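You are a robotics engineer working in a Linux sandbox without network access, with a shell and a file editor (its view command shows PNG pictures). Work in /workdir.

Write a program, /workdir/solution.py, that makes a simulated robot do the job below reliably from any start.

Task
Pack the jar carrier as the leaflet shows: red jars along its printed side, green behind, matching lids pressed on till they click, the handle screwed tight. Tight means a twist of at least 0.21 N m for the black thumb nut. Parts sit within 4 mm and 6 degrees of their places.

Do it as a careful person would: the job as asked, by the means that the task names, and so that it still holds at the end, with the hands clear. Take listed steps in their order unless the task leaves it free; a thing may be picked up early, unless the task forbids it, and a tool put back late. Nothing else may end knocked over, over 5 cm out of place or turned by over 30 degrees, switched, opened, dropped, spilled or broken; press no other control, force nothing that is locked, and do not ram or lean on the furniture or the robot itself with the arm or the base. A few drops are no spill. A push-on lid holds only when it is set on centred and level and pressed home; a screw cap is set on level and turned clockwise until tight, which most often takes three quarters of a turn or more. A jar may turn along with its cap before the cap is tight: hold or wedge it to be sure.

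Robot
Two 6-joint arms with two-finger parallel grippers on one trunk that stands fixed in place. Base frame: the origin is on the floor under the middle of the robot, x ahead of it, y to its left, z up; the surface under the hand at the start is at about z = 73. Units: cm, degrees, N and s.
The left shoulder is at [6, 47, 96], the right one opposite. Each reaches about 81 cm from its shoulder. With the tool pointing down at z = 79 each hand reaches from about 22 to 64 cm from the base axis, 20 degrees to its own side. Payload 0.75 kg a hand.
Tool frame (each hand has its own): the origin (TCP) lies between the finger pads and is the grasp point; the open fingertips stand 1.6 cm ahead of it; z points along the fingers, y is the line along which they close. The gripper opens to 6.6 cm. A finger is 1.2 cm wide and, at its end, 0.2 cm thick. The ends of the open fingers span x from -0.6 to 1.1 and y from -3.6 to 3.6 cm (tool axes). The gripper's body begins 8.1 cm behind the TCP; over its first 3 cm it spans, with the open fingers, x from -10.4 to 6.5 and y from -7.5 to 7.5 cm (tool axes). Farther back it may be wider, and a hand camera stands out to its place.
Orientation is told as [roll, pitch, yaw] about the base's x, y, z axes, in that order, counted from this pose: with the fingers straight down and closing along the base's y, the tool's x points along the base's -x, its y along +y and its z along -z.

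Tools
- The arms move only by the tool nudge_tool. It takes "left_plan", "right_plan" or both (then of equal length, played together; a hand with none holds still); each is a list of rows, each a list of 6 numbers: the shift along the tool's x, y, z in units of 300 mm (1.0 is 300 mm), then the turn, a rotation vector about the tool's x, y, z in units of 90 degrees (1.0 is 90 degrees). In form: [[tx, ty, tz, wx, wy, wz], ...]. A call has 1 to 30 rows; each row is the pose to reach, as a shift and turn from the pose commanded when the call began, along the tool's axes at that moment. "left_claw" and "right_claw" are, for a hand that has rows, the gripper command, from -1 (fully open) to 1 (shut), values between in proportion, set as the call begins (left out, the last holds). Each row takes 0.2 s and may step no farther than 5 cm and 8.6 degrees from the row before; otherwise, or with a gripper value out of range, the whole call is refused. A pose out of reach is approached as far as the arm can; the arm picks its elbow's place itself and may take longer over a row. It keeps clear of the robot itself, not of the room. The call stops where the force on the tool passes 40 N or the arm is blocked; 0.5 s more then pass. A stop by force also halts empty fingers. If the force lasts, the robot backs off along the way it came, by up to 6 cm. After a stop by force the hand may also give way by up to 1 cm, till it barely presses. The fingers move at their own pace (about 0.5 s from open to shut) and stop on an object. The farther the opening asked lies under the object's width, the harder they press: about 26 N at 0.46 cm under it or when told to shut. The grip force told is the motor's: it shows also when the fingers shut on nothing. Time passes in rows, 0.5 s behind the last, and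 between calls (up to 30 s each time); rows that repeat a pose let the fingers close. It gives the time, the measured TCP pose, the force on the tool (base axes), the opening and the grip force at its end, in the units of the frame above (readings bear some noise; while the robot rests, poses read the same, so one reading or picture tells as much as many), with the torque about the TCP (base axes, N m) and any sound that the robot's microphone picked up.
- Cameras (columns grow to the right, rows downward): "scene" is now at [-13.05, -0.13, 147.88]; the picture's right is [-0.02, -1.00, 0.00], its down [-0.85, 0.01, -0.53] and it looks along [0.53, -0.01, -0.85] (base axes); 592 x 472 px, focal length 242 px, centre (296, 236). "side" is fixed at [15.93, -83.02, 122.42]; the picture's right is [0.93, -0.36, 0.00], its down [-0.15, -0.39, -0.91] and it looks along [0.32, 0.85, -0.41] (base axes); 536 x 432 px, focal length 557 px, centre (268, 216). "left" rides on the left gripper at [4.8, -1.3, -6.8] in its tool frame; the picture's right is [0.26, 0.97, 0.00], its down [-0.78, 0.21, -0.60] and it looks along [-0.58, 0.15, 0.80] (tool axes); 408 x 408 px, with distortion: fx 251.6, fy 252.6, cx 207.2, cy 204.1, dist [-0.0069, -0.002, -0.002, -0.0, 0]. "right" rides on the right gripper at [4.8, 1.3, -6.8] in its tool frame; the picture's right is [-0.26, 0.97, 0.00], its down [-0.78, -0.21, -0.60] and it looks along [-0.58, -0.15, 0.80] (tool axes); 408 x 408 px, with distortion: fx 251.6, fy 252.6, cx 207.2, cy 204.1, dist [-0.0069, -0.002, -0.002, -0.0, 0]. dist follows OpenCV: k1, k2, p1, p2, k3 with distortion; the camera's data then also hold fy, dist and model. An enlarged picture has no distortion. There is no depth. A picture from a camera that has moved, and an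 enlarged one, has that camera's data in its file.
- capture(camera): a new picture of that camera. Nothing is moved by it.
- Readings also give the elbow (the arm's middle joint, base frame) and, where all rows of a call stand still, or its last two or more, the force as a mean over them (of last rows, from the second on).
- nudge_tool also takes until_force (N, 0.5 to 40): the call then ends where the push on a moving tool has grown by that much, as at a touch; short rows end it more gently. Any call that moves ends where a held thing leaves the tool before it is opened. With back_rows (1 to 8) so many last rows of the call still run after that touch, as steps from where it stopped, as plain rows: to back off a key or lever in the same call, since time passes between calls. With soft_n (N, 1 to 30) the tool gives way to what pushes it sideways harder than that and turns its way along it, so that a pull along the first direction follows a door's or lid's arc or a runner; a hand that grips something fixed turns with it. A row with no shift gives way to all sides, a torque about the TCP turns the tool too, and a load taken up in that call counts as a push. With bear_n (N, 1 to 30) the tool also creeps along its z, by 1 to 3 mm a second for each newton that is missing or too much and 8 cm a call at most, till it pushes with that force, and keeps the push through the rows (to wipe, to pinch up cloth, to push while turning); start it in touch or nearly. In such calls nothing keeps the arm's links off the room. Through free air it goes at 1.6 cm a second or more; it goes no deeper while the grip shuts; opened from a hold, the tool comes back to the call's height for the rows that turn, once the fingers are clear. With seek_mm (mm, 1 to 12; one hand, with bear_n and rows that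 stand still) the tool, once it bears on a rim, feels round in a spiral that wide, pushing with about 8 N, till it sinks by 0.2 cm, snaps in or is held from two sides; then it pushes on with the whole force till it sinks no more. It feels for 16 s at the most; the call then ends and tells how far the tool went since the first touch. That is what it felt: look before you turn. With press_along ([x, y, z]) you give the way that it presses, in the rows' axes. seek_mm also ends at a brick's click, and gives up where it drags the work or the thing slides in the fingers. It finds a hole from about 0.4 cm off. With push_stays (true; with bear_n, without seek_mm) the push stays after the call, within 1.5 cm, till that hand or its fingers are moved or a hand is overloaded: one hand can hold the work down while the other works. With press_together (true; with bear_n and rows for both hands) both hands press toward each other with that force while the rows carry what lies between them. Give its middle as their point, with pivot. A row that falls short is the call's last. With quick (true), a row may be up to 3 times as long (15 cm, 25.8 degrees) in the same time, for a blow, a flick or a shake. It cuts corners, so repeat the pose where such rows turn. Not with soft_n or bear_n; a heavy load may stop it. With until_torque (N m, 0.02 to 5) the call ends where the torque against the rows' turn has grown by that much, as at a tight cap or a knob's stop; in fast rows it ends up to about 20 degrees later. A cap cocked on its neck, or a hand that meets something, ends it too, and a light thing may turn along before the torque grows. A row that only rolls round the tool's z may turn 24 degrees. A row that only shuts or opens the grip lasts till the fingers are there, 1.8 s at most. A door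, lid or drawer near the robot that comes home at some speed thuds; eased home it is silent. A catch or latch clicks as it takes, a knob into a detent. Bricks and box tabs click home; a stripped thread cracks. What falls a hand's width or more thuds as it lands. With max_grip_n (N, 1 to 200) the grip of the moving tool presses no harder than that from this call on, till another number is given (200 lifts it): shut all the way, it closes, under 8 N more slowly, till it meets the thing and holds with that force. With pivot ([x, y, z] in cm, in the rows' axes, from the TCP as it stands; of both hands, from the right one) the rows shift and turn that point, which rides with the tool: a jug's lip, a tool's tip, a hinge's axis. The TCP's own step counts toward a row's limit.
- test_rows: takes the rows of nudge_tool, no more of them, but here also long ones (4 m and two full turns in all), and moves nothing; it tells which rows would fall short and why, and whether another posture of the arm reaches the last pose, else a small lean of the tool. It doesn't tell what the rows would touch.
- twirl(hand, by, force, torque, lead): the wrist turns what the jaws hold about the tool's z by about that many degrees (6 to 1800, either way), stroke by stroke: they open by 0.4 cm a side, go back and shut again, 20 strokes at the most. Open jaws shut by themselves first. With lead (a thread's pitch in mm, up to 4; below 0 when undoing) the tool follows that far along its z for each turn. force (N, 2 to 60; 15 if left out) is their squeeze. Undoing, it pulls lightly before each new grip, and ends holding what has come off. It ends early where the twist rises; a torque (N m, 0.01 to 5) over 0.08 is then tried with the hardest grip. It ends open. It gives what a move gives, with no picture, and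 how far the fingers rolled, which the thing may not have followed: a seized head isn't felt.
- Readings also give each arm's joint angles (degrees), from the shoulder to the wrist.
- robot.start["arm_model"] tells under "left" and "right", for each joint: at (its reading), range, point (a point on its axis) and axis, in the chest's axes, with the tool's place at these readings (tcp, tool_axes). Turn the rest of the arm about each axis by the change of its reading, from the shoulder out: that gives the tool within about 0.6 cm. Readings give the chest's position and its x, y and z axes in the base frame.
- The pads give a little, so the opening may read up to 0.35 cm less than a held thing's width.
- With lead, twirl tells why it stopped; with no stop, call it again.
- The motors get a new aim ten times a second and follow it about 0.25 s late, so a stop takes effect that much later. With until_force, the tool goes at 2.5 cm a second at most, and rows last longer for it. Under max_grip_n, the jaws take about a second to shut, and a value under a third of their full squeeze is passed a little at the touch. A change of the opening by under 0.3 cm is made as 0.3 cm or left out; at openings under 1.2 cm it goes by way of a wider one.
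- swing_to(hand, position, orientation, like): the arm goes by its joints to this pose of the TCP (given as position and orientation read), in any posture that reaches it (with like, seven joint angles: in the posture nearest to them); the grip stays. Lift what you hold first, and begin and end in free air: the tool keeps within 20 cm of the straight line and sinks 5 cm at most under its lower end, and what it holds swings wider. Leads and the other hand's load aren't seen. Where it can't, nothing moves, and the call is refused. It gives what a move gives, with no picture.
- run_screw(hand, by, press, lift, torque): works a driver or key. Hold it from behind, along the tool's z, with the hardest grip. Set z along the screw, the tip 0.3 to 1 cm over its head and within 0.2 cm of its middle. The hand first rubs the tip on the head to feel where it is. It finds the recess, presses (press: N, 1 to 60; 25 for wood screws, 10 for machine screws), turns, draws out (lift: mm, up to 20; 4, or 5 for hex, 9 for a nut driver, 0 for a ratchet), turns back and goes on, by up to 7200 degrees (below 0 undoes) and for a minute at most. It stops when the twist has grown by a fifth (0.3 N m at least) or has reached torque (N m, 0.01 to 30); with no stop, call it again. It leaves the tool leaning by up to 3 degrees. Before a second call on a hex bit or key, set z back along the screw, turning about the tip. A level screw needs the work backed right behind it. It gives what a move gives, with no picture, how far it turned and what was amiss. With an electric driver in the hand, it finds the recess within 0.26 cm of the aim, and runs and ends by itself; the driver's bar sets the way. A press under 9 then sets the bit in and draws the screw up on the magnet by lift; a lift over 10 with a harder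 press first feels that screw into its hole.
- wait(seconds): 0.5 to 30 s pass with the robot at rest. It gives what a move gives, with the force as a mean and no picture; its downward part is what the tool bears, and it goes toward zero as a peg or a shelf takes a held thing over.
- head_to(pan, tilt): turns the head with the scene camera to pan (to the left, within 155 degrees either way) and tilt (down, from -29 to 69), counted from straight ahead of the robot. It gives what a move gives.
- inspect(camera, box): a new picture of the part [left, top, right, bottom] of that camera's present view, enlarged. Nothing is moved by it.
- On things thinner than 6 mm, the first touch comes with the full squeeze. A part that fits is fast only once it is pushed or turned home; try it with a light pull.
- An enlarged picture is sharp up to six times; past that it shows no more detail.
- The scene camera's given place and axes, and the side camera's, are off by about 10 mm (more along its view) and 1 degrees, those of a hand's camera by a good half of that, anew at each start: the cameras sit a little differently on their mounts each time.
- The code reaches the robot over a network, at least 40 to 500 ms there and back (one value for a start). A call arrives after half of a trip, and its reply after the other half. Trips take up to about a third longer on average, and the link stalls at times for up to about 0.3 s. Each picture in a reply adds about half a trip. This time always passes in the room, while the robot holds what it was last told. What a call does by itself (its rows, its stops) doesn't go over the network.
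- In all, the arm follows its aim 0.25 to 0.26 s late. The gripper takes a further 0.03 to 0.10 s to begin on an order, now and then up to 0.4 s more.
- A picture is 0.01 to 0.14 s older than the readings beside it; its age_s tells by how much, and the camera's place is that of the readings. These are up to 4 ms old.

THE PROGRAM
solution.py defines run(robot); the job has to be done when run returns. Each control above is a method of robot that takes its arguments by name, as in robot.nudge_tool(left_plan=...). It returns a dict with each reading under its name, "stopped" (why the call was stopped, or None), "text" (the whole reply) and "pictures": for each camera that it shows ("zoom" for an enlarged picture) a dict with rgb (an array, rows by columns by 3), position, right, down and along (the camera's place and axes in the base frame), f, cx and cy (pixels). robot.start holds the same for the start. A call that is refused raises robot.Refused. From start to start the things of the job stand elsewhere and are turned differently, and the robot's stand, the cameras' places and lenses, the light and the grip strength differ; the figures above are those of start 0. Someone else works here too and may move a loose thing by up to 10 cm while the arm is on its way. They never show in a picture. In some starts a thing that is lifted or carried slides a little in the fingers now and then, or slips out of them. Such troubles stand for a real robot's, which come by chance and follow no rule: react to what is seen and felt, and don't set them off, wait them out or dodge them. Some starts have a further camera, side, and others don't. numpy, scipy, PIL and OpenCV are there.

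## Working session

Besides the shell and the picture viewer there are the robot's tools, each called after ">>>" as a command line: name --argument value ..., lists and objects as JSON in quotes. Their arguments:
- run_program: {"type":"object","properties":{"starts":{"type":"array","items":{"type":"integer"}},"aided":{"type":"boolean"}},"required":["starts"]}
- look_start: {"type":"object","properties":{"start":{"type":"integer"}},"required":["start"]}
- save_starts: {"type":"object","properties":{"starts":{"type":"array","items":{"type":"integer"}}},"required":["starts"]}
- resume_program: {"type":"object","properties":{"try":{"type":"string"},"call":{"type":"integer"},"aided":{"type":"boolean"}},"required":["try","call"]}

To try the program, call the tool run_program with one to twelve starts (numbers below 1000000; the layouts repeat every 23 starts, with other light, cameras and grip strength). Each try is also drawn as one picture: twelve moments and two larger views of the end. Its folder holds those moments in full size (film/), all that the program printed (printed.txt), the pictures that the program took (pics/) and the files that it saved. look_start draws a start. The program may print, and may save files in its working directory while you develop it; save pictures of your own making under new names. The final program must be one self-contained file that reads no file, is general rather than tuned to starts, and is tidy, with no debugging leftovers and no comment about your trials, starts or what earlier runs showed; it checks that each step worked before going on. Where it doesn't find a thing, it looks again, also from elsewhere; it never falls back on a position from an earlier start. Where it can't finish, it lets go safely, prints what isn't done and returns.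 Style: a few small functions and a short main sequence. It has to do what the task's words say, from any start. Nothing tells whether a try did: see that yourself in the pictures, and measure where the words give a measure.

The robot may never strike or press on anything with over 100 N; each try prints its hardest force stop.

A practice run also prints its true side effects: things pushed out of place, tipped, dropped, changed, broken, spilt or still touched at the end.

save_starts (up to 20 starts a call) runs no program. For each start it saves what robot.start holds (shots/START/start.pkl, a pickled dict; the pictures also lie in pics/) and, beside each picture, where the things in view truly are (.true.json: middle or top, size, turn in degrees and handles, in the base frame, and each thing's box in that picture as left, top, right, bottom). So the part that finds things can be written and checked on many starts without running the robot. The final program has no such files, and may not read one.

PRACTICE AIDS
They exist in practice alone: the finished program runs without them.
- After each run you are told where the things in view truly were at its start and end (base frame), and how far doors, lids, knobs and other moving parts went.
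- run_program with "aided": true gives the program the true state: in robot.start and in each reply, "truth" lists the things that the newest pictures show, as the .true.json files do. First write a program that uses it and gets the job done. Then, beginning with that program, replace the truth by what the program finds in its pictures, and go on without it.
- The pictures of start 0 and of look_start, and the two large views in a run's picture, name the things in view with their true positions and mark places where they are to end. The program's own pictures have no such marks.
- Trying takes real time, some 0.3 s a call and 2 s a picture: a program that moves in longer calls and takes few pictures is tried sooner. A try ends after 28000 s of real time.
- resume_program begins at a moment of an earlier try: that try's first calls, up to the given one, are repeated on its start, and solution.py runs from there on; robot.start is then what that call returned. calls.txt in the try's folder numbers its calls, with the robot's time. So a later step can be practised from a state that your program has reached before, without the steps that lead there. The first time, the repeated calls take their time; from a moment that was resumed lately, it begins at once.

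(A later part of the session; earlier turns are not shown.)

>>> run_program --starts '[5]' --aided true

```text
start 5: the program ran to its end; ended at 186 s after 151 calls; force stops 0; side effects: none; picture: runs/006_start5/film.png
truly, at the start (base frame, cm): jar carrier middle [59.0, 9.0, 80.5], turned -90.0 degrees; long divider middle [48.2, -18.2, 75.4], turned -88.0 degrees; short divider middle [41.2, -18.5, 75.4], turned -88.0 degrees; short divider middle [44.7, -18.4, 75.4], turned -88.0 degrees; smooth paste jar middle [45.3, 25.4, 76.4], turned 27.0 degrees; smooth paste jar middle [54.7, 26.5, 76.4], turned -105.0 degrees; smooth paste jar middle [65.2, 26.9, 76.4], turned -89.0 degrees; crunchy paste jar middle [47.0, 33.8, 76.4], turned -104.0 degrees; crunchy paste jar middle [55.1, 35.6, 76.4], turned 96.0 degrees; crunchy paste jar middle [74.8, 31.3, 76.4], turned 113.0 degrees; carrier handle middle [58.0, 41.5, 73.8], turned 0.0 degrees; red jar lid middle [56.7, -7.3, 73.7], turned -87.0 degrees; red jar lid middle [55.1, -16.1, 73.7], turned 148.0 degrees; red jar lid middle [58.5, -26.1, 73.7], turned -104.0 degrees; green jar lid middle [66.2, -10.3, 73.7], turned -112.0 degrees; green jar lid middle [65.6, -18.3, 73.7], turned -1.0 degrees
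truly, at the end (base frame, cm): jar carrier middle [59.0, 9.0, 80.5], turned -90.0 degrees; long divider middle [48.2, -18.2, 75.4], turned -88.0 degrees; short divider middle [41.2, -18.5, 75.4], turned -88.0 degrees; short divider middle [44.7, -18.4, 75.4], turned -88.0 degrees; smooth paste jar middle [45.3, 25.4, 76.4], turned 27.0 degrees; smooth paste jar middle [54.7, 26.5, 76.4], turned -105.0 degrees; smooth paste jar middle [65.2, 26.9, 76.4], turned -89.0 degrees; crunchy paste jar middle [47.0, 33.8, 76.4], turned -104.0 degrees; crunchy paste jar middle [55.1, 35.6, 76.4], turned 96.0 degrees; crunchy paste jar middle [74.8, 31.3, 76.4], turned 113.0 degrees; carrier handle middle [58.0, 41.5, 73.8], turned 0.0 degrees; red jar lid middle [56.7, -7.3, 73.7], turned -87.0 degrees; red jar lid middle [55.1, -16.1, 73.7], turned 148.0 degrees; red jar lid middle [58.5, -26.1, 73.7], turned -104.0 degrees; green jar lid middle [66.2, -10.3, 73.7], turned -112.0 degrees; green jar lid middle [65.6, -18.3, 73.7], turned -1.0 degrees
zero mean [ 39.78 -13.99  93.48  44.38 -53.16  66.67  -0.11  77.31  -0.39] sd [0.01 0.02 0.06 0.01 0.05 0.06 0.   0.04 0.01] sd of steps [0.   0.01 0.01 0.01 0.03 0.05 0.   0.06 0.01]
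tiny mean [ 39.77 -14.06  93.34  44.34 -53.05  66.76  -0.11  77.33  -0.44] sd [0.   0.02 0.03 0.02 0.03 0.05 0.   0.04 0.02] sd of steps [0.   0.01 0.01 0.01 0.03 0.04 0.   0.05 0.01]
0.2mm mean [ 39.77 -14.1   93.25  44.3  -52.99  66.85  -0.11  77.29  -0.48] sd [0.   0.01 0.03 0.02 0.04 0.03 0.   0.03 0.02] sd of steps [0.   0.01 0.01 0.01 0.02 0.04 0.   0.05 0.01]
1 row mean [ 39.87 -14.04  93.45  44.26 -53.01  66.47  -0.11  77.48  -0.51] sd [0.03 0.03 0.06 0.02 0.02 0.12 0.   0.08 0.02] sd of steps [0.04 0.04 0.1  0.02 0.03 0.21 0.   0.13 0.02]
1 row+hold mean [ 39.9  -14.07  93.4   44.22 -53.    66.56  -0.11  77.34  -0.56] sd [0.03 0.02 0.04 0.02 0.03 0.1  0.   0.08 0.02] sd of steps [0.05 0.04 0.07 0.02 0.04 0.15 0.   0.09 0.02]
10 rows mean [ 39.94 -14.06  93.5   44.19 -53.03  66.41  -0.11  77.45  -0.58] sd [0.03 0.03 0.05 0.01 0.03 0.14 0.   0.09 0.01] sd of steps [0.04 0.03 0.06 0.02 0.05 0.18 0.   0.13 0.02]
until mean [ 39.96 -14.07  93.54  44.17 -53.04  66.36  -0.11  77.48  -0.61] sd [0.03 0.02 0.05 0.01 0.03 0.12 0.   0.1  0.01] sd of steps [0.03 0.02 0.09 0.02 0.04 0.2  0.   0.19 0.02]
ease mean [ 39.95 -14.08  93.5   44.17 -53.05  66.45  -0.11  77.43  -0.7 ] sd [0.02 0.01 0.04 0.01 0.03 0.09 0.   0.09 0.03] sd of steps [0.03 0.02 0.07 0.02 0.05 0.14 0.   0.12 0.04]
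side mean [ 39.89 -14.1   92.4   44.2  -51.71  66.43  -0.13  77.41  -0.67] sd [0.02 0.02 0.04 0.01 0.11 0.14 0.   0.09 0.01] sd of steps [0.03 0.03 0.06 0.02 0.12 0.17 0.   0.13 0.02]
time: 186.0
left_position: [35.4, 22.23, 99.62]
left_orientation: [0.6, 0.9, -0.1]
left_contact_force: [-0.1, -0.1, 0.3]
left_wrist_torque: [-0.01, -0.02, -0.01]
left_gripper_width: 6.6
left_grasp_force: 0.1
left_joint angles: [40.0, 6.5, 0.0, 94.1, 0.2, 80.5, 39.9]
left_elbow: [13.09, 40.99, 125.09]
right_position: [39.87, -14.1, 92.39]
right_orientation: [-0.1, 2.1, 44.9]
right_contact_force: [4.0, 4.0, 0.4]
right_wrist_torque: [-0.02, 0.03, 0.0]
right_gripper_width: 6.6
right_grasp_force: 0.0
right_joint angles: [44.2, 27.1, 0.0, 77.7, -0.1, 77.4, -0.7]
right_elbow: [19.6, -33.79, 120.0]
right joints allow a turn about the tool's z of: [170.0, -170.0]
chest position: [-0.0, -0.0, 96.0]
chest axes: [[1.0, 0.0, 0.0], [0.0, 1.0, 0.0], [0.0, 0.0, 1.0]]
head pan, tilt: [-1.6, 41.3]
```

```bash
cd /workdir; head -9 runs/006*/printed.txt
```

```text
zero mean [ 39.78 -13.99  93.48  44.38 -53.16  66.67  -0.11  77.31  -0.39] sd [0.01 0.02 0.06 0.01 0.05 0.06 0.   0.04 0.01] sd of steps [0.   0.01 0.01 0.01 0.03 0.05 0.   0.06 0.01]
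tiny mean [ 39.77 -14.06  93.34  44.34 -53.05  66.76  -0.11  77.33  -0.44] sd [0.   0.02 0.03 0.02 0.03 0.05 0.   0.04 0.02] sd of steps [0.   0.01 0.01 0.01 0.03 0.04 0.   0.05 0.01]
0.2mm mean [ 39.77 -14.1   93.25  44.3  -52.99  66.85  -0.11  77.29  -0.48] sd [0.   0.01 0.03 0.02 0.04 0.03 0.   0.03 0.02] sd of steps [0.   0.01 0.01 0.01 0.02 0.04 0.   0.05 0.01]
1 row mean [ 39.87 -14.04  93.45  44.26 -53.01  66.47  -0.11  77.48  -0.51] sd [0.03 0.03 0.06 0.02 0.02 0.12 0.   0.08 0.02] sd of steps [0.04 0.04 0.1  0.02 0.03 0.21 0.   0.13 0.02]
1 row+hold mean [ 39.9  -14.07  93.4   44.22 -53.    66.56  -0.11  77.34  -0.56] sd [0.03 0.02 0.04 0.02 0.03 0.1  0.   0.08 0.02] sd of steps [0.05 0.04 0.07 0.02 0.04 0.15 0.   0.09 0.02]
10 rows mean [ 39.94 -14.06  93.5   44.19 -53.03  66.41  -0.11  77.45  -0.58] sd [0.03 0.03 0.05 0.01 0.03 0.14 0.   0.09 0.01] sd of steps [0.04 0.03 0.06 0.02 0.05 0.18 0.   0.13 0.02]
until mean [ 39.96 -14.07  93.54  44.17 -53.04  66.36  -0.11  77.48  -0.61] sd [0.03 0.02 0.05 0.01 0.03 0.12 0.   0.1  0.01] sd of steps [0.03 0.02 0.09 0.02 0.04 0.2  0.   0.19 0.02]
ease mean [ 39.95 -14.08  93.5   44.17 -53.05  66.45  -0.11  77.43  -0.7 ] sd [0.02 0.01 0.04 0.01 0.03 0.09 0.   0.09 0.03] sd of steps [0.03 0.02 0.07 0.02 0.05 0.14 0.   0.12 0.04]
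side mean [ 39.89 -14.1   92.4   44.2  -51.71  66.43  -0.13  77.41  -0.67] sd [0.02 0.02 0.04 0.01 0.11 0.14 0.   0.09 0.01] sd of steps [0.03 0.03 0.06 0.02 0.12 0.17 0.   0.13 0.02]
```

```bash
cd /workdir; ls -la . dev runs; cat dev/base1.py; cat dev/vis0.py
```

```text
.:
total 32
drwxr-xr-x  7 agent agent 4096 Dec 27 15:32 .
drwxr-xr-x 22 root  root  4096 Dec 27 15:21 ..
drwxr-xr-x  2 agent agent 4096 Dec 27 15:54 dev
drwxr-xr-x  2 agent agent 4096 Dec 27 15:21 pics
drwxr-xr-x  9 agent agent 4096 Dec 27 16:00 runs
drwxr-xr-x 22 agent agent 4096 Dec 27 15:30 shots
-rw-r--r--  1 agent agent 3663 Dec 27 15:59 solution.py
drwxr-xr-x  3 agent agent 4096 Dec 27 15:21 start0

dev:
total 48
drwxr-xr-x 2 agent agent 4096 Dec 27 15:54 .
drwxr-xr-x 7 agent agent 4096 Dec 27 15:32 ..
-rw-r--r-- 1 agent agent 1549 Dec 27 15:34 base0.py
-rw-r--r-- 1 agent agent 2531 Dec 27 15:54 base1.py
-rw-r--r-- 1 agent agent 4102 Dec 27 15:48 calib0.py
-rw-r--r-- 1 agent agent 3604 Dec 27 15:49 calib1.py
-rw-r--r-- 1 agent agent 2078 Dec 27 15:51 kin0.py
-rw-r--r-- 1 agent agent 1483 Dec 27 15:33 layouts.py
-rw-r--r-- 1 agent agent  657 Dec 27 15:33 mont.py
-rw-r--r-- 1 agent agent 5499 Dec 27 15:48 vis0.py

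runs:
total 36
drwxr-xr-x 9 agent agent 4096 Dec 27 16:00 .
drwxr-xr-x 7 agent agent 4096 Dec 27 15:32 ..
drwxr-xr-x 4 agent agent 4096 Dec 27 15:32 002_start0
drwxr-xr-x 4 agent agent 4096 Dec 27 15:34 003_start0
drwxr-xr-x 4 agent agent 4096 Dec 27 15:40 004_start0
drwxr-xr-x 4 agent agent 4096 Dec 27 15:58 005_start0
drwxr-xr-x 4 agent agent 4096 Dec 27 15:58 005_start15
drwxr-xr-x 4 agent agent 4096 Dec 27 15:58 005_start5
drwxr-xr-x 4 agent agent 4096 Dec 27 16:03 006_start5
import numpy as np, pickle
from scipy.spatial.transform import Rotation as Rot
np.set_printoptions(suppress=True,linewidth=200)
R0=np.diag([-1.,1,-1]); inv=np.linalg.inv
def T(p=(0,0,0),R=np.eye(3)):
    M=np.eye(4); M[:3,3]=p; M[:3,:3]=R; return M
def rot(ax,a): return T(R=Rot.from_euler(ax,a,degrees=True).as_matrix())
def pose(p,o): return T(p,Rot.from_euler('xyz',o,degrees=True).as_matrix()@R0)
SH={'left':np.array([6,47,96.]),'right':np.array([6,-47,96.])}; L1,L2,L3=30.594,30.,20.
def fk(h,q): return T(SH[h])@rot('z',q[0])@rot('y',q[1])@T([L1,0,0])@rot('y',q[2])@T([L2,0,0])@rot('x',q[3])@rot('y',q[4])@rot('x',q[5])@T([L3,0,0])@rot('y',90)
def ik(h,M):
    w=M[:3,3]-L3*M[:3,2]-SH[h]; d=np.linalg.norm(w)
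    b=np.arccos(np.clip((d*d-L1*L1-L2*L2)/(2*L1*L2),-1,1))
    q=np.degrees([np.arctan2(w[1],w[0]),-np.arcsin(w[2]/d)-np.arctan2(L2*np.sin(b),L1+L2*np.cos(b)),b])
    R=(rot('z',q[0])@rot('y',q[1]+q[2]))[:3,:3].T@(M@rot('y',-90))[:3,:3]
    return np.r_[q,Rot.from_matrix(R).as_euler('XYX',degrees=True)]
def row(A,B):
    D=inv(A)@B; return list(np.r_[D[:3,3]/30,Rot.from_matrix(D[:3,:3]).as_rotvec(degrees=True)/90])
class B:
    def __init__(s,robot):
        s.r=robot; s.last=robot.start; s.log=[]; s.steps=[]; s.cmd={h:s.read(h) for h in SH}
    def read(s,h): return pose(s.last[h+'_position'],s.last[h+'_orientation'])
    def swing(s,h,p,o):
        s.last=s.r.swing_to(hand=h,position=p,orientation=o); s.cmd[h]=pose(p,o)
    def to(s,h,M,hold=0,step=4.,**k):
        r=np.array(row(s.cmd[h],M)); n=int(np.ceil(max(1e-6,np.linalg.norm(r[:3])*30/step,np.linalg.norm(r[3:])*90/7.5)))
        rows=[list(r*(i+1)/n) for i in range(n)]; rows+=rows[-1:]*hold
        s.last=s.r.nudge_tool(**{h+'_plan':rows},**k); s.cmd[h]=M
        s.steps.append(dict(h=h,qc=ik(h,M),q=ik(h,s.read(h)),t=s.last['time'],F=s.last[h+'_contact_force'],Tq=s.last[h+'_wrist_torque'],hold=hold))
    def pic(s,cam,box=None,tag=''):
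        r=s.r.capture(camera=cam) if box is None else s.r.inspect(camera=cam,box=box)
        P=r['pictures'][cam if box is None else 'zoom']
        s.log.append(dict(cam=cam,box=box,tag=tag,pic=P,truth=r.get('truth'),read={k:v for k,v in s.last.items() if k not in('pictures','text')}))
        return P
    def save(s): pickle.dump(dict(log=s.log,steps=s.steps,start={k:v for k,v in s.r.start.items()}),open('log.pkl','wb'))
    def show(s,h,t=''):
        L=s.last; print(t,L['time'],L[h+'_position'],L[h+'_orientation'],L[h+'_contact_force'],L[h+'_gripper_width'],L[h+'_grasp_force'],L['stopped'])
import numpy as np, cv2, pickle
from scipy.spatial.transform import Rotation as Rot
from scipy.ndimage import map_coordinates
from scipy.optimize import least_squares
def T(p=(0,0,0),R=None,yaw=0):
    M=np.eye(4); M[:3,3]=p
    M[:3,:3]=Rot.from_euler('z',yaw,degrees=True).as_matrix() if R is None else R
    return M
def tw(x): return T(x[:3],Rot.from_rotvec(x[3:6]).as_matrix())
def untw(M): return np.r_[M[:3,3],Rot.from_matrix(M[:3,:3]).as_rotvec()]
inv=np.linalg.inv
def app(M,P): return np.asarray(P)@M[:3,:3].T+M[:3,3]
class View:
    def __init__(s,pic):
        s.f=pic['f']; s.c=np.array([pic['cx'],pic['cy']]); rgb=pic['rgb']
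        if 'dist' in pic:
            K=np.array([[s.f,0,s.c[0]-.5],[0,pic['fy'],s.c[1]-.5],[0,0,1]]); K2=K.copy(); K2[1,1]=s.f
            m=cv2.initUndistortRectifyMap(K,np.array(pic['dist']),None,K2,rgb.shape[1::-1],cv2.CV_32FC1)
            rgb=cv2.remap(rgb,*m,cv2.INTER_CUBIC,borderMode=cv2.BORDER_REPLICATE)
        s.c=s.c-.5
        s.rgb=rgb
        s.told=T(pic['position'],Rot.from_matrix(np.array([pic['right'],pic['down'],pic['along']]).T).as_matrix())
        s.pose=s.told.copy()
        s.img=np.log(cv2.GaussianBlur(rgb.astype(np.float32),(0,0),.6)+25)
        s.free=np.ones(rgb.shape[:2],bool); s.free[:3]=s.free[-3:]=False; s.free[:,:3]=s.free[:,-3:]=False
    def proj(s,P,pose=None):
        Q=app(inv(s.pose if pose is None else pose),P)
        return s.f*Q[...,:2]/np.maximum(Q[...,2:],1e-3)+s.c
    def ray(s,uv):
        uv=np.asarray(uv,float); d=np.concatenate([(uv-s.c)/s.f,np.ones(uv.shape[:-1]+(1,))],-1)
        return d@s.pose[:3,:3].T
    def hit(s,uv,z):
        d=s.ray(uv); return s.pose[:3,3]+d*((z-s.pose[2,3])/d[...,2:])
    def isfree(s,uv):
        h,w=s.free.shape; i=np.round(uv).astype(int)
        return s.free[np.clip(i[...,1],0,h-1),np.clip(i[...,0],0,w-1)]
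def box(x0,x1,y0,y1,z0,z1): return ('b',np.array([min(x0,x1),min(y0,y1),z0]),np.array([max(x0,x1),max(y0,y1),z1]))
def cyl(x,y,r,z0,z1): return ('c',np.array([x-r,y-r,z0]),np.array([x+r,y+r,z1]))
def edges(solids,eye,counts=None,step=.6):
    P=[];D=[];N=[];k=0
    for kind,lo,hi in solids:
        if kind=='b':
            for a in range(3):
                n=max(1,int(round((hi[a]-lo[a])/step))) if counts is None else counts[k]; k+=1; N.append(n)
                b,c=(a+1)%3,(a+2)%3
                for u in (lo[b],hi[b]):
                    for v in (lo[c],hi[c]):
                        p=np.zeros((n,3)); p[:,a]=lo[a]+(hi[a]-lo[a])*(np.arange(n)+.5)/n; p[:,b]=u; p[:,c]=v
                        P.append(p); D.append(np.tile(np.eye(3)[a],(n,1)))
        else:
            r=(hi[0]-lo[0])/2; c=(lo+hi)/2
            n=max(10,int(2*np.pi*r/step*1.5)) if counts is None else counts[k]; k+=1; N.append(n)
            a=np.arange(n)*2*np.pi/n
            for z in (lo[2],hi[2]):
                P.append(np.c_[c[0]+r*np.cos(a),c[1]+r*np.sin(a),np.full(n,z)]); D.append(np.c_[-np.sin(a),np.cos(a),0*a])
            e=eye[:2]-c[:2]; d=np.linalg.norm(e); h=np.arccos(min(1,r/max(d,1e-6))); a0=np.arctan2(e[1],e[0])
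            n=max(1,int(round((hi[2]-lo[2])/step*1.5))) if counts is None else counts[k]; k+=1; N.append(n)
            for a in (a0+h,a0-h):
                P.append(np.c_[np.full(n,c[0]+r*np.cos(a)),np.full(n,c[1]+r*np.sin(a)),lo[2]+(hi[2]-lo[2])*(np.arange(n)+.5)/n]); D.append(np.tile([0,0,1.],(n,1)))
    return np.vstack(P),np.vstack(D),N
def hidden(solids,eye,P,eps=.02):
    d=eye-P; d=np.where(np.abs(d)<1e-9,1e-9,d); out=np.zeros(len(P),bool)
    for kind,lo,hi in solids:
        a=(lo+eps-P)/d; b=(hi-eps-P)/d
        t0=np.minimum(a,b); t1=np.maximum(a,b)
        if kind=='c':
            r=(hi[0]-lo[0])/2-eps; q=P[:,:2]-(lo+hi)[:2]/2
            A=(d[:,:2]**2).sum(1); B=(q*d[:,:2]).sum(1); disc=B*B-A*((q*q).sum(1)-r*r); sq=np.sqrt(np.maximum(disc,0))
            t0[:,0]=t0[:,1]=(-B-sq)/A; t1[:,0]=t1[:,1]=(-B+sq)/A
        out|=np.maximum(t0.max(1),0)<np.minimum(t1.min(1),1)
    return out
def measure(v,uv,n,w,half=3,g0=.025):
    t=np.c_[n[:,1],-n[:,0]]; s=np.arange(-w-1.5,w+1.51,.5); a=np.linspace(-half,half,5)
    q=(uv[:,None,None]+n[:,None,None]*s[None,:,None,None]+t[:,None,None]*a[None,None,:,None]).astype(np.float32)
    prof=cv2.remap(v.img,q[...,0].reshape(len(uv),-1),q[...,1].reshape(len(uv),-1),cv2.INTER_LINEAR,borderMode=cv2.BORDER_REPLICATE).reshape(len(uv),len(s),5,3).mean(2)
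    g=np.linalg.norm(prof[:,2:]-prof[:,:-2],axis=2); s=s[1:-1]
    pk=(g[:,1:-1]>=g[:,:-2])&(g[:,1:-1]>g[:,2:]); sc=np.where(pk,np.minimum(g[:,1:-1],.25)*np.exp(-.5*(s[1:-1]/w*1.3)**2),0)
    j=sc.argmax(1)+1; i=np.arange(len(uv)); a,b,c=g[i,j-1],g[i,j],g[i,j+1]
    off=s[j]+.25*(a-c)/np.minimum(a-2*b+c,-1e-6)
    return off,np.where((sc.max(1)>0)&(b>g0),np.minimum(b/.08,1),0)
def draw(v,uv,name=None,scale=2,col=(0,255,255),im=None):
    if im is None: im=cv2.resize(v.rgb,None,fx=scale,fy=scale,interpolation=cv2.INTER_CUBIC)
    for p in uv: cv2.circle(im,tuple(np.round(((p+.5)*scale-.5)*16).astype(int)),14,col,-1,cv2.LINE_AA,4)
    if name: cv2.imwrite(name,im[...,::-1])
    return im
def orient_maps(v,sig):
    gx=cv2.Sobel(v.img,cv2.CV_32F,1,0)/8; gy=cv2.Sobel(v.img,cv2.CV_32F,0,1)/8; M=[]
    tot=np.sqrt((gx*gx+gy*gy).sum(2))+1e-4
    for k in range(12):
        a=k*np.pi/12; g=np.linalg.norm(gx*np.cos(a)+gy*np.sin(a),axis=2)
        e=np.tanh(g/.08)*(g/tot)**8*v.free; e=e.astype(np.float32)
        M.append(cv2.GaussianBlur(e,(0,0),sig)-cv2.GaussianBlur(e,(0,0),sig*3))
    return np.array(M)
```

View /workdir/start0/pics/000_scene.png

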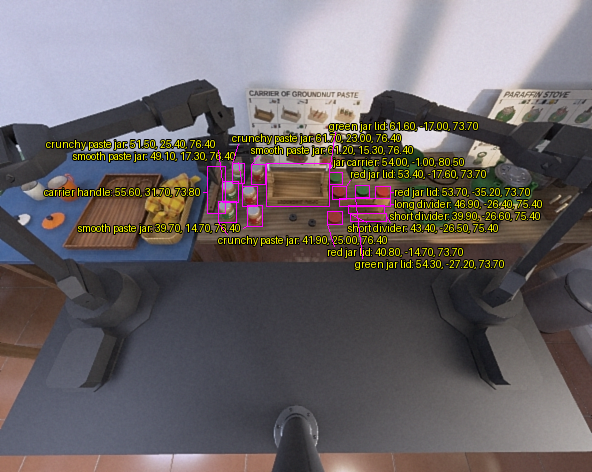

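View /workdir/start0/pics/000_side.png

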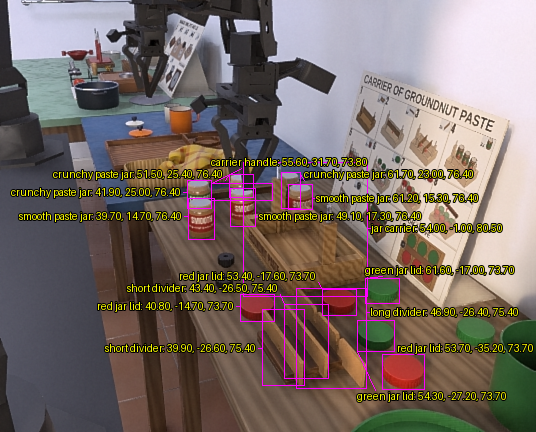

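```bash
cd /workdir; cat dev/mont.py; cat dev/calib0.py; cat dev/calib1.py; cat dev/kin0.py; ls runs/004_start0/pics | head -80; cat solution.py | tail -30
```

```text
import sys
from PIL import Image, ImageDraw
def mont(files, out, cols=3, scale=1.0):
    ims=[Image.open(f).convert('RGB') for f in files]
    ims=[i.resize((int(i.width*scale),int(i.height*scale)),Image.LANCZOS) for i in ims]
    w=max(i.width for i in ims); h=max(i.height for i in ims)
    rows=(len(ims)+cols-1)//cols
    W=Image.new('RGB',(w*min(cols,len(ims)),h*rows))
    for j,(im,f) in enumerate(zip(ims,files)):
        ImageDraw.Draw(im).text((2,2),f.split('/')[-1][:-4],fill=(255,255,0))
        W.paste(im,((j%cols)*w,(j//cols)*h))
    W.save(out)
if __name__=='__main__':
    mont(sys.argv[4:],sys.argv[1],int(sys.argv[2]),float(sys.argv[3]))
import sys; sys.path.insert(0,'dev')
from vis0 import *
import json
L=pickle.load(open('runs/004_start0/log.pkl','rb')); log=L['log']
truth=L['start']['truth']
S0=dict(HL=11.45,HW=7.15,fl=.6,H=4.4,sw=.8,ew=1.8,pw=1.1,ph=12.,sr=.3,sh=15.,lr=2.6,lh=1.5,jr=2.5,jz0=.2,jz1=5.1,nr=2.25,nz0=5.7,jh=6.8)
def shapes(p):
    g=type('o',(),p)
    C=[box(-g.HW,g.HW,-g.HL,g.HL,0,g.fl)]
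    for s in(-1,1):
        C+=[box(s*g.HW,s*(g.HW-g.sw),-g.HL,g.HL,g.fl,g.H),box(-g.HW+g.sw,g.HW-g.sw,s*g.HL,s*(g.HL-g.ew),g.fl,g.H),
            box(-g.pw,g.pw,s*g.HL,s*(g.HL-g.ew),g.H,g.ph),cyl(0,s*(g.HL-g.ew/2),g.sr,g.ph,g.sh)]
    return {'jar carrier':C,'lid':[cyl(0,0,g.lr,0,g.lh)],'jar':[cyl(0,0,g.jr,g.jz0,g.jz1),cyl(0,0,g.nr,g.nz0,g.jh)],
       'long divider':[box(-.25,.25,-9.55,9.55,0,3.6)],'short divider':[box(-.25,.25,-6.25,6.25,0,3.6)],'carrier handle':[box(-1.1,1.1,-12,12,0,1.6)]}
bodies=[]
for t in truth:
    n=t['name']; k='lid' if n.endswith('lid') else 'jar' if n.endswith('jar') else n
    bodies.append([k,T(t['centre'][:2]+[t['foot_top_z'][0]],yaw=t['yaw']+90)])
def mask(v,cam):
    if cam in('left','right'):
        m=np.zeros(v.free.shape,np.uint8)
        for poly in ([(0,232),(122,178),(133,200),(80,408),(0,408)],[(276,140),(408,160),(408,408),(385,408),(274,178)]):
            q=np.array(poly)
            if cam=='left': q=np.c_[405-q[:,0],q[:,1]]
            cv2.fillPoly(m,[q],1)
        v.free&=cv2.dilate(m,np.ones((17,17)))==0
def pts(v,p,bodies,counts=None,pose=None):
    pose=v.pose if pose is None else pose
    sh=shapes(p); P=[];D=[];N=[]
    for i,(k,M) in enumerate(bodies):
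        a,b,n=edges(sh[k],app(inv(M),pose[:3,3]),None if counts is None else counts[i]); P.append(app(M,a)); D.append(b@M[:3,:3].T); N.append(n)
    return np.vstack(P),np.vstack(D),N
def visible(v,p,bodies):
    P,D,N=pts(v,p,bodies); sh=shapes(p); ok=v.isfree(v.proj(P))&(app(inv(v.pose),P)[:,2]>2)
    for k,M in bodies:
        i=np.where(ok)[0]; ok[i]&=~hidden(sh[k],app(inv(M),v.pose[:3,3]),app(inv(M),P[i]))
    uv=v.proj(P); t=v.proj(P+D*.01)-uv; t/=np.linalg.norm(t,axis=1)[:,None]+1e-12
    return P,ok,uv,np.c_[-t[:,1],t[:,0]],N
def coarse(v,rng):
    P,ok,uv,n,_=visible(v,S0,bodies); P=P[ok]; n=n[ok]; M=orient_maps(v,2.); k=np.round(np.arctan2(n[:,1],n[:,0])/np.pi*12).astype(int)%12
    h,w=v.free.shape; best=(-1e9,None); st=2.5/v.f; g=np.arange(-rng,rng,st)
    Q=app(inv(v.pose),P)
    for rz in np.radians(np.arange(-6,6.1,1.)) if v.f<300 else np.radians([-1,0,1]):
        rv=np.array([[a,b,rz] for a in g for b in g]); Rs=Rot.from_rotvec(rv).as_matrix()
        q=np.einsum('nij,ki->nkj',Rs,Q[::2]); u=np.round(v.f*q[...,:2]/q[...,2:]+v.c).astype(int)
        sc=M[k[::2][None],np.clip(u[...,1],0,h-1),np.clip(u[...,0],0,w-1)].sum(1)
        if sc.max()>best[0]: best=(sc.max(),rv[sc.argmax()])
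    v.pose=v.pose@tw(np.r_[0,0,0,best[1]])
def refine(v,ws):
    for w in ws:
        P,ok,uv,n,_=visible(v,S0,bodies); P=P[ok];uv=uv[ok];n=n[ok]; off,wt=measure(v,uv,n,w); tgt=(uv*n).sum(1)+off
        f=lambda x: np.r_[wt*((v.proj(P,v.pose@tw(x))*n).sum(1)-tgt),x[:3]*.5]
        r=least_squares(f,np.zeros(6),loss='cauchy',f_scale=w/4); v.pose=v.pose@tw(r.x)
    return np.mean((np.abs(off)<.7)&(wt>0)),len(off)
if __name__=='__main__':
    V=[]
    for e in log:
        if e['tag']=='grip' or (e['cam']=='side' and e['box'][2]-e['box'][0]<100): continue
        v=View(e['pic']); v.e=e; mask(v,e['cam']); hand=e['cam'] in('left','right')
        if hand or not any(u.e['cam']==e['cam'] for u in V): coarse(v,np.radians(7 if hand else 2.))
        else: v.pose=[u for u in V if u.e['cam']==e['cam']][0].pose.copy()
        q=refine(v,[8,8,6,6,4,4,3,3,2,2]); V.append(v)
        d=untw(inv(v.told)@v.pose); print(e['cam'],np.round(q,2),np.round(d[:3],2),np.round(np.degrees(d[3:]),2))
    pickle.dump(V,open('/tmp/V.pkl','wb'))
    ims=[]
    for v in [V[0],V[4],V[7],V[14],V[20],V[21]]:
        P,ok,uv,n,_=visible(v,S0,bodies); ims.append(cv2.resize(draw(v,uv[ok])[:816,:1000],(660,660)))
    cv2.imwrite('/tmp/a.png',np.vstack([np.hstack(ims[:3]),np.hstack(ims[3:])])[...,::-1])
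import sys; sys.path.insert(0,'dev')
import calib0 as c
from calib0 import *
np.set_printoptions(suppress=True,linewidth=200)
V=pickle.load(open('/tmp/V.pkl','rb'))
S0.update(ph=11.7,tr=1.3,tz0=.5,tz1=1.7,hr=.33,ur=.8,la0=1.,la1=4.4,fr=2.15,nh=6.6,dl=9.55,ds=6.25,dh=3.6,dt=.25,ribg=.35,ribo=.65,ribp=.5,ribh=3.7)
old=c.shapes
def shapes2(p):
    g=type('o',(),p); s=old(p)
    s['nut']=[cyl(0,0,g.tr,g.tz0,g.tz1),cyl(0,0,g.ur,0,g.tz0),cyl(0,0,g.hr,g.tz1-.001,g.tz1)]
    s['jar']=[cyl(0,0,g.jr,g.jz0,g.la0),cyl(0,0,g.jr,g.la0,g.la1),cyl(0,0,g.jr,g.la1,g.jz1),cyl(0,0,g.nr,g.nz0,g.nh),cyl(0,0,g.fr,g.jh-.001,g.jh)]
    s['long divider']=[box(-g.dt,g.dt,-g.dl,g.dl,0,g.dh)]; s['short divider']=[box(-g.dt,g.dt,-g.ds,g.ds,0,g.dh)]
    for a in(-1,1):
        for b in(-1,1): s['jar carrier'].append(box(a*g.ribg,a*g.ribo,b*(g.HL-g.ew),b*(g.HL-g.ew-g.ribp),g.fl,g.ribh))
    return s
c.shapes=shapes2
from scipy import ndimage
v=V[8]
for uv in [(223,13),(299,52)]:
    bodies.append(['nut',T(np.r_[v.hit(np.array(uv),74.7)[:2],73])])
B0=[b[1].copy() for b in bodies]; keys=list(S0)
grp=[]; 
for v in V: grp.append(v.e['cam'] if v.e['cam'] in('scene','side') else len(grp))
G=list(dict.fromkeys(grp))
for g in G:
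    m=[v for v,h in zip(V,grp) if h==g]
    for v in m: v.pose=m[-1].pose.copy() if g=='scene' else m[0].pose.copy()
nb=len(bodies); ns=len(keys); p0=dict(S0)
for it,w in enumerate([6,5,4,3,3,2,2,2,1.5,1.5,1.5]):
    n=ns+3*nb+6*len(G); H=np.zeros((n,n)); b=np.zeros(n); tot=[]
    for v,g in zip(V,grp):
        P,ok,uv,nn,N=visible(v,S0,bodies); off,wt=measure(v,uv[ok],nn[ok],w*(2 if v.f>1000 else 1)); nn=nn[ok]
        f=lambda P,pose=None:(v.proj(P[ok],pose)*nn).sum(1); r0=f(P); J=np.zeros((len(r0),n))
        for i,k in enumerate(keys):
            q=dict(S0); q[k]+=1e-3; J[:,i]=(f(pts(v,q,bodies,N)[0])-r0)/1e-3
        own=np.concatenate([np.full(len(edges(shapes2(S0)[k],app(inv(M),v.pose[:3,3]),N[i])[0]),i) for i,(k,M) in enumerate(bodies)])
        cen=np.array([M[:3,3] for k,M in bodies])[own]
        for j,dP in enumerate([np.array([1,0,0.]),np.array([0,1.,0]),np.cross([0,0,1],P-cen)]):
            d=(f(P+dP*1e-4)-r0)/1e-4; J[np.arange(len(d)),ns+3*own[ok]+j]=d
        for j in range(6): J[:,ns+3*nb+6*G.index(g)+j]=(f(P,v.pose@tw(np.eye(6)[j]*1e-5))-r0)/1e-5
        sc=2 if v.f>1000 else 1
        W=wt/(1+(off/(w/4*sc))**2)/sc**2/.5**2/5; H+=J.T@(J*W[:,None]); b+=J.T@(W*off); tot.append(np.mean(np.abs(off[wt>0])<.5))
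    for i,k in enumerate(keys): H[i,i]+=1/.3**2; b[i]+=(p0[k]-S0[k])/.3**2
    for i,(k,M) in enumerate(bodies):
        d=np.r_[B0[i][:2,3]-M[:2,3],untw(inv(M)@B0[i])[5]]; s=np.array([.03,.03,.005]) if k!='nut' else np.array([1,1,.001])
        if k in('lid','jar'): s[2]=.001
        j=ns+3*i+np.arange(3); H[j,j]+=1/s**2; b[j]+=d/s**2
    x=np.linalg.solve(H,b)
    for i,k in enumerate(keys): S0[k]+=x[i]
    for i,bd in enumerate(bodies):
        d=x[ns+3*i:][:3]; bd[1]=T([d[0],d[1],0])@bd[1]@tw([0,0,0,0,0,d[2]])
    for v,g in zip(V,grp): v.pose=v.pose@tw(x[ns+3*nb+6*G.index(g):][:6])
print(np.round(tot,2)); print({k:round(float(x),3) for k,x in S0.items()})
for (k,M),M0 in zip(bodies,B0): print(k,np.round(M[:2,3],2),np.round(M[:2,3]-M0[:2,3],2),round(np.degrees(untw(inv(M0)@M)[5]),2),end='; ')
print()
for v in V:
    d=untw(inv(v.told)@v.pose); print(v.e['cam'],np.round(d[:3],2),np.round(np.degrees(d[3:]),2))
pickle.dump(V,open('/tmp/V1.pkl','wb'))
ims=[]
for v in [V[4],V[8],V[20]]:
    P,ok,uv,n,_=visible(v,S0,bodies); ims.append(cv2.resize(draw(v,uv[ok])[:816,:816],(660,660)))
cv2.imwrite('/tmp/a.png',np.hstack(ims)[...,::-1])
import sys; sys.path.insert(0,'dev')
from vis0 import *
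np.set_printoptions(suppress=True,linewidth=200)
J6=[0,1,3,4,5,6]
R0=np.diag([-1.,1,-1])
def fk(model,q):
    M=T([0,0,96]); pts=[];ax=[]
    for j,k in enumerate(J6):
        p=np.array(model['point'][k]); a=np.array(model['axis'][k]); a=a/np.linalg.norm(a)
        pts.append(app(M,p)); ax.append(M[:3,:3]@a)
        M=M@T(p)@tw(np.r_[0,0,0,a*np.radians(q[j]-model['at'][k])])@T(-p)
    return M@T(model['tcp'],Rot.from_matrix(np.array(model['tool_axes']).T).as_matrix()),np.array(pts),np.array(ax)
def toolpose(r,h): return T(r[h+'_position'],Rot.from_euler('xyz',r[h+'_orientation'],degrees=True).as_matrix()@R0)
if __name__=='__main__':
  V=pickle.load(open('/tmp/V1.pkl','rb')); L=pickle.load(open('runs/004_start0/log.pkl','rb'))
  for h in('right','left'):
    m=L['start']['arm_model'][h]; A=[];y=[]
    for v in V:
        if v.e['cam']!=h: continue
        q=np.array(v.e['read'][h+'_joint angles'])[J6]; M,P,ax=fk(m,q); Tt=toolpose(v.e['read'],h)
        d=untw(inv(v.told)@v.pose); Ri=v.told[:3,:3].T; c=v.told[:3,3]
        J=np.array([np.r_[Ri@np.cross(a,c-p),Ri@a] for p,a in zip(P,ax)]).T
        # gravity torques
        com=[(P[1]+P[2])/2,(P[2]+P[4])/2,P[4]+(M[:3,3]-P[4])*.4]; mass=[.8,.9,.9]
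        tau=np.array([sum(np.dot(ax[j],np.cross(cm-P[j],[0,0,-9.8*ms]))/100 for cm,ms,first in zip(com,mass,[1,2,4]) if j<=first) for j in range(6)])
        A.append(np.c_[np.eye(6),J,(J*tau)[:,[1,2,4]]]); y.append(d)
        print(h,np.round(untw(inv(M)@Tt)[:3],2),np.round(untw(inv(Tt)@v.told)[:3],2),q,np.round(tau,2))
    W=np.array([1,1,1,20,20,20.])
    for cols,name in ((list(range(11)),'offsets'),(list(range(11))+[12,13,14],'+grav')):
        use=[i for i in range(12) if i!=8]
        AA=np.vstack([(A[i]*W[:,None])[:,cols] for i in use]); yy=np.concatenate([y[i]*W for i in use])
        x=np.linalg.lstsq(AA,yy,rcond=None)[0]; print(name,np.round(x[:3],2),np.round(np.degrees(x[3:]),2))
        for a,d in zip(A,y): r=d-a[:,cols]@x; print('   ',np.round(r[:3],2),np.round(np.degrees(r[3:]),2))
000_left.json
000_left.png
000_right.json
000_right.png
000_scene.json
000_scene.png
000_side.json
000_side.png
003_zoom.json
003_zoom.png
004_zoom.json
004_zoom.png
005_zoom.json
005_zoom.png
006_zoom.json
006_zoom.png
007_zoom.json
007_zoom.png
008_zoom.json
008_zoom.png
009_zoom.json
009_zoom.png
010_zoom.json
010_zoom.png
088_zoom.json
088_zoom.png
089_right.json
089_right.png
091_zoom.json
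091_zoom.png
092_right.json
092_right.png
099_zoom.json
099_zoom.png
100_right.json
100_right.png
102_zoom.json
102_zoom.png
103_right.json
103_right.png
108_right.json
108_right.png
111_right.json
111_right.png
115_right.json
115_right.png
118_right.json
118_right.png
122_right.json
122_right.png
125_right.json
125_right.png
129_right.json
129_right.png
132_right.json
132_right.png
136_right.json
136_right.png
139_right.json
139_right.png
143_right.json
143_right.png
146_right.json
146_right.png
151_left.json
151_left.png
154_left.json
154_left.png
158_left.json
158_left.png
161_left.json
161_left.png
165_left.json
165_left.png
168_left.json
168_left.png
172_left.json
172_left.png
175_left.json
175_left.png
        r=s.r.capture(camera=cam) if box is None else s.r.inspect(camera=cam,box=box)
        P=r['pictures'][cam if box is None else 'zoom']
        s.log.append(dict(cam=cam,box=box,tag=tag,pic=P,truth=r.get('truth'),read={k:v for k,v in s.last.items() if k not in('pictures','text')}))
        return P
    def save(s): pickle.dump(dict(log=s.log,steps=s.steps,start={k:v for k,v in s.r.start.items()}),open('log.pkl','wb'))
    def show(s,h,t=''):
        L=s.last; print(t,L['time'],L[h+'_position'],L[h+'_orientation'],L[h+'_contact_force'],L[h+'_gripper_width'],L[h+'_grasp_force'],L['stopped'])
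def run(robot):
    b=B(robot); h='right'
    b.swing('right',[40,-14,94],[0,0,45])
    def series(name,f,n=10):
        out=[]
        for i in range(n):
            f(i); out.append(np.r_[b.last[h+'_position'],ik(h,b.read(h))])
        out=np.array(out); print(name,'mean',np.round(out.mean(0),2),'sd',np.round(out.std(0),2),'sd of steps',np.round(np.diff(out,axis=0).std(0),2))
    A=pose([40,-14,94],[0,0,45]); U=pose([40,-14,96],[0,0,45])
    series('zero',lambda i:b.to(h,A))
    series('tiny',lambda i:b.to(h,T([0,0,.002*(i%2)])@A))
    series('0.2mm',lambda i:b.to(h,T([0,0,.02*(i%2)])@A))
    series('1 row',lambda i:(b.to(h,U),b.to(h,A)))
    series('1 row+hold',lambda i:(b.to(h,U),b.to(h,A,hold=4)))
    series('10 rows',lambda i:(b.to(h,U),b.to(h,A,step=.2)))
    series('until',lambda i:(b.to(h,U),b.to(h,A,step=.5,until_force=20)))
    def ease(i):
        b.to(h,U); b.last=robot.nudge_tool(right_plan=[[0,0,z/30,0,0,0] for z in(1,1.5,1.75,1.87,1.94,1.97,1.99,2)]); b.cmd[h]=A
    series('ease',ease)
    def side(i):
        b.to(h,T([1,1,0])@A); b.to(h,A,step=.3)
    series('side',side)
    print(b.last['text'])
```

```bash
cd /workdir; P=runs/004_start0/pics; python3 dev/mont.py /tmp/a.png 3 1.0 $P/003_zoom.png $P/005_zoom.png $P/008_zoom.png $P/089_right.png $P/100_right.png $P/151_left.png; ls $P | tail -40 | grep png | tr '\n' ' '
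```

```text
122_right.png 125_right.png 129_right.png 132_right.png 136_right.png 139_right.png 143_right.png 146_right.png 151_left.png 154_left.png 158_left.png 161_left.png 165_left.png 168_left.png 172_left.png 175_left.png 178_left.png 182_left.png 185_left.png 188_left.png 
```

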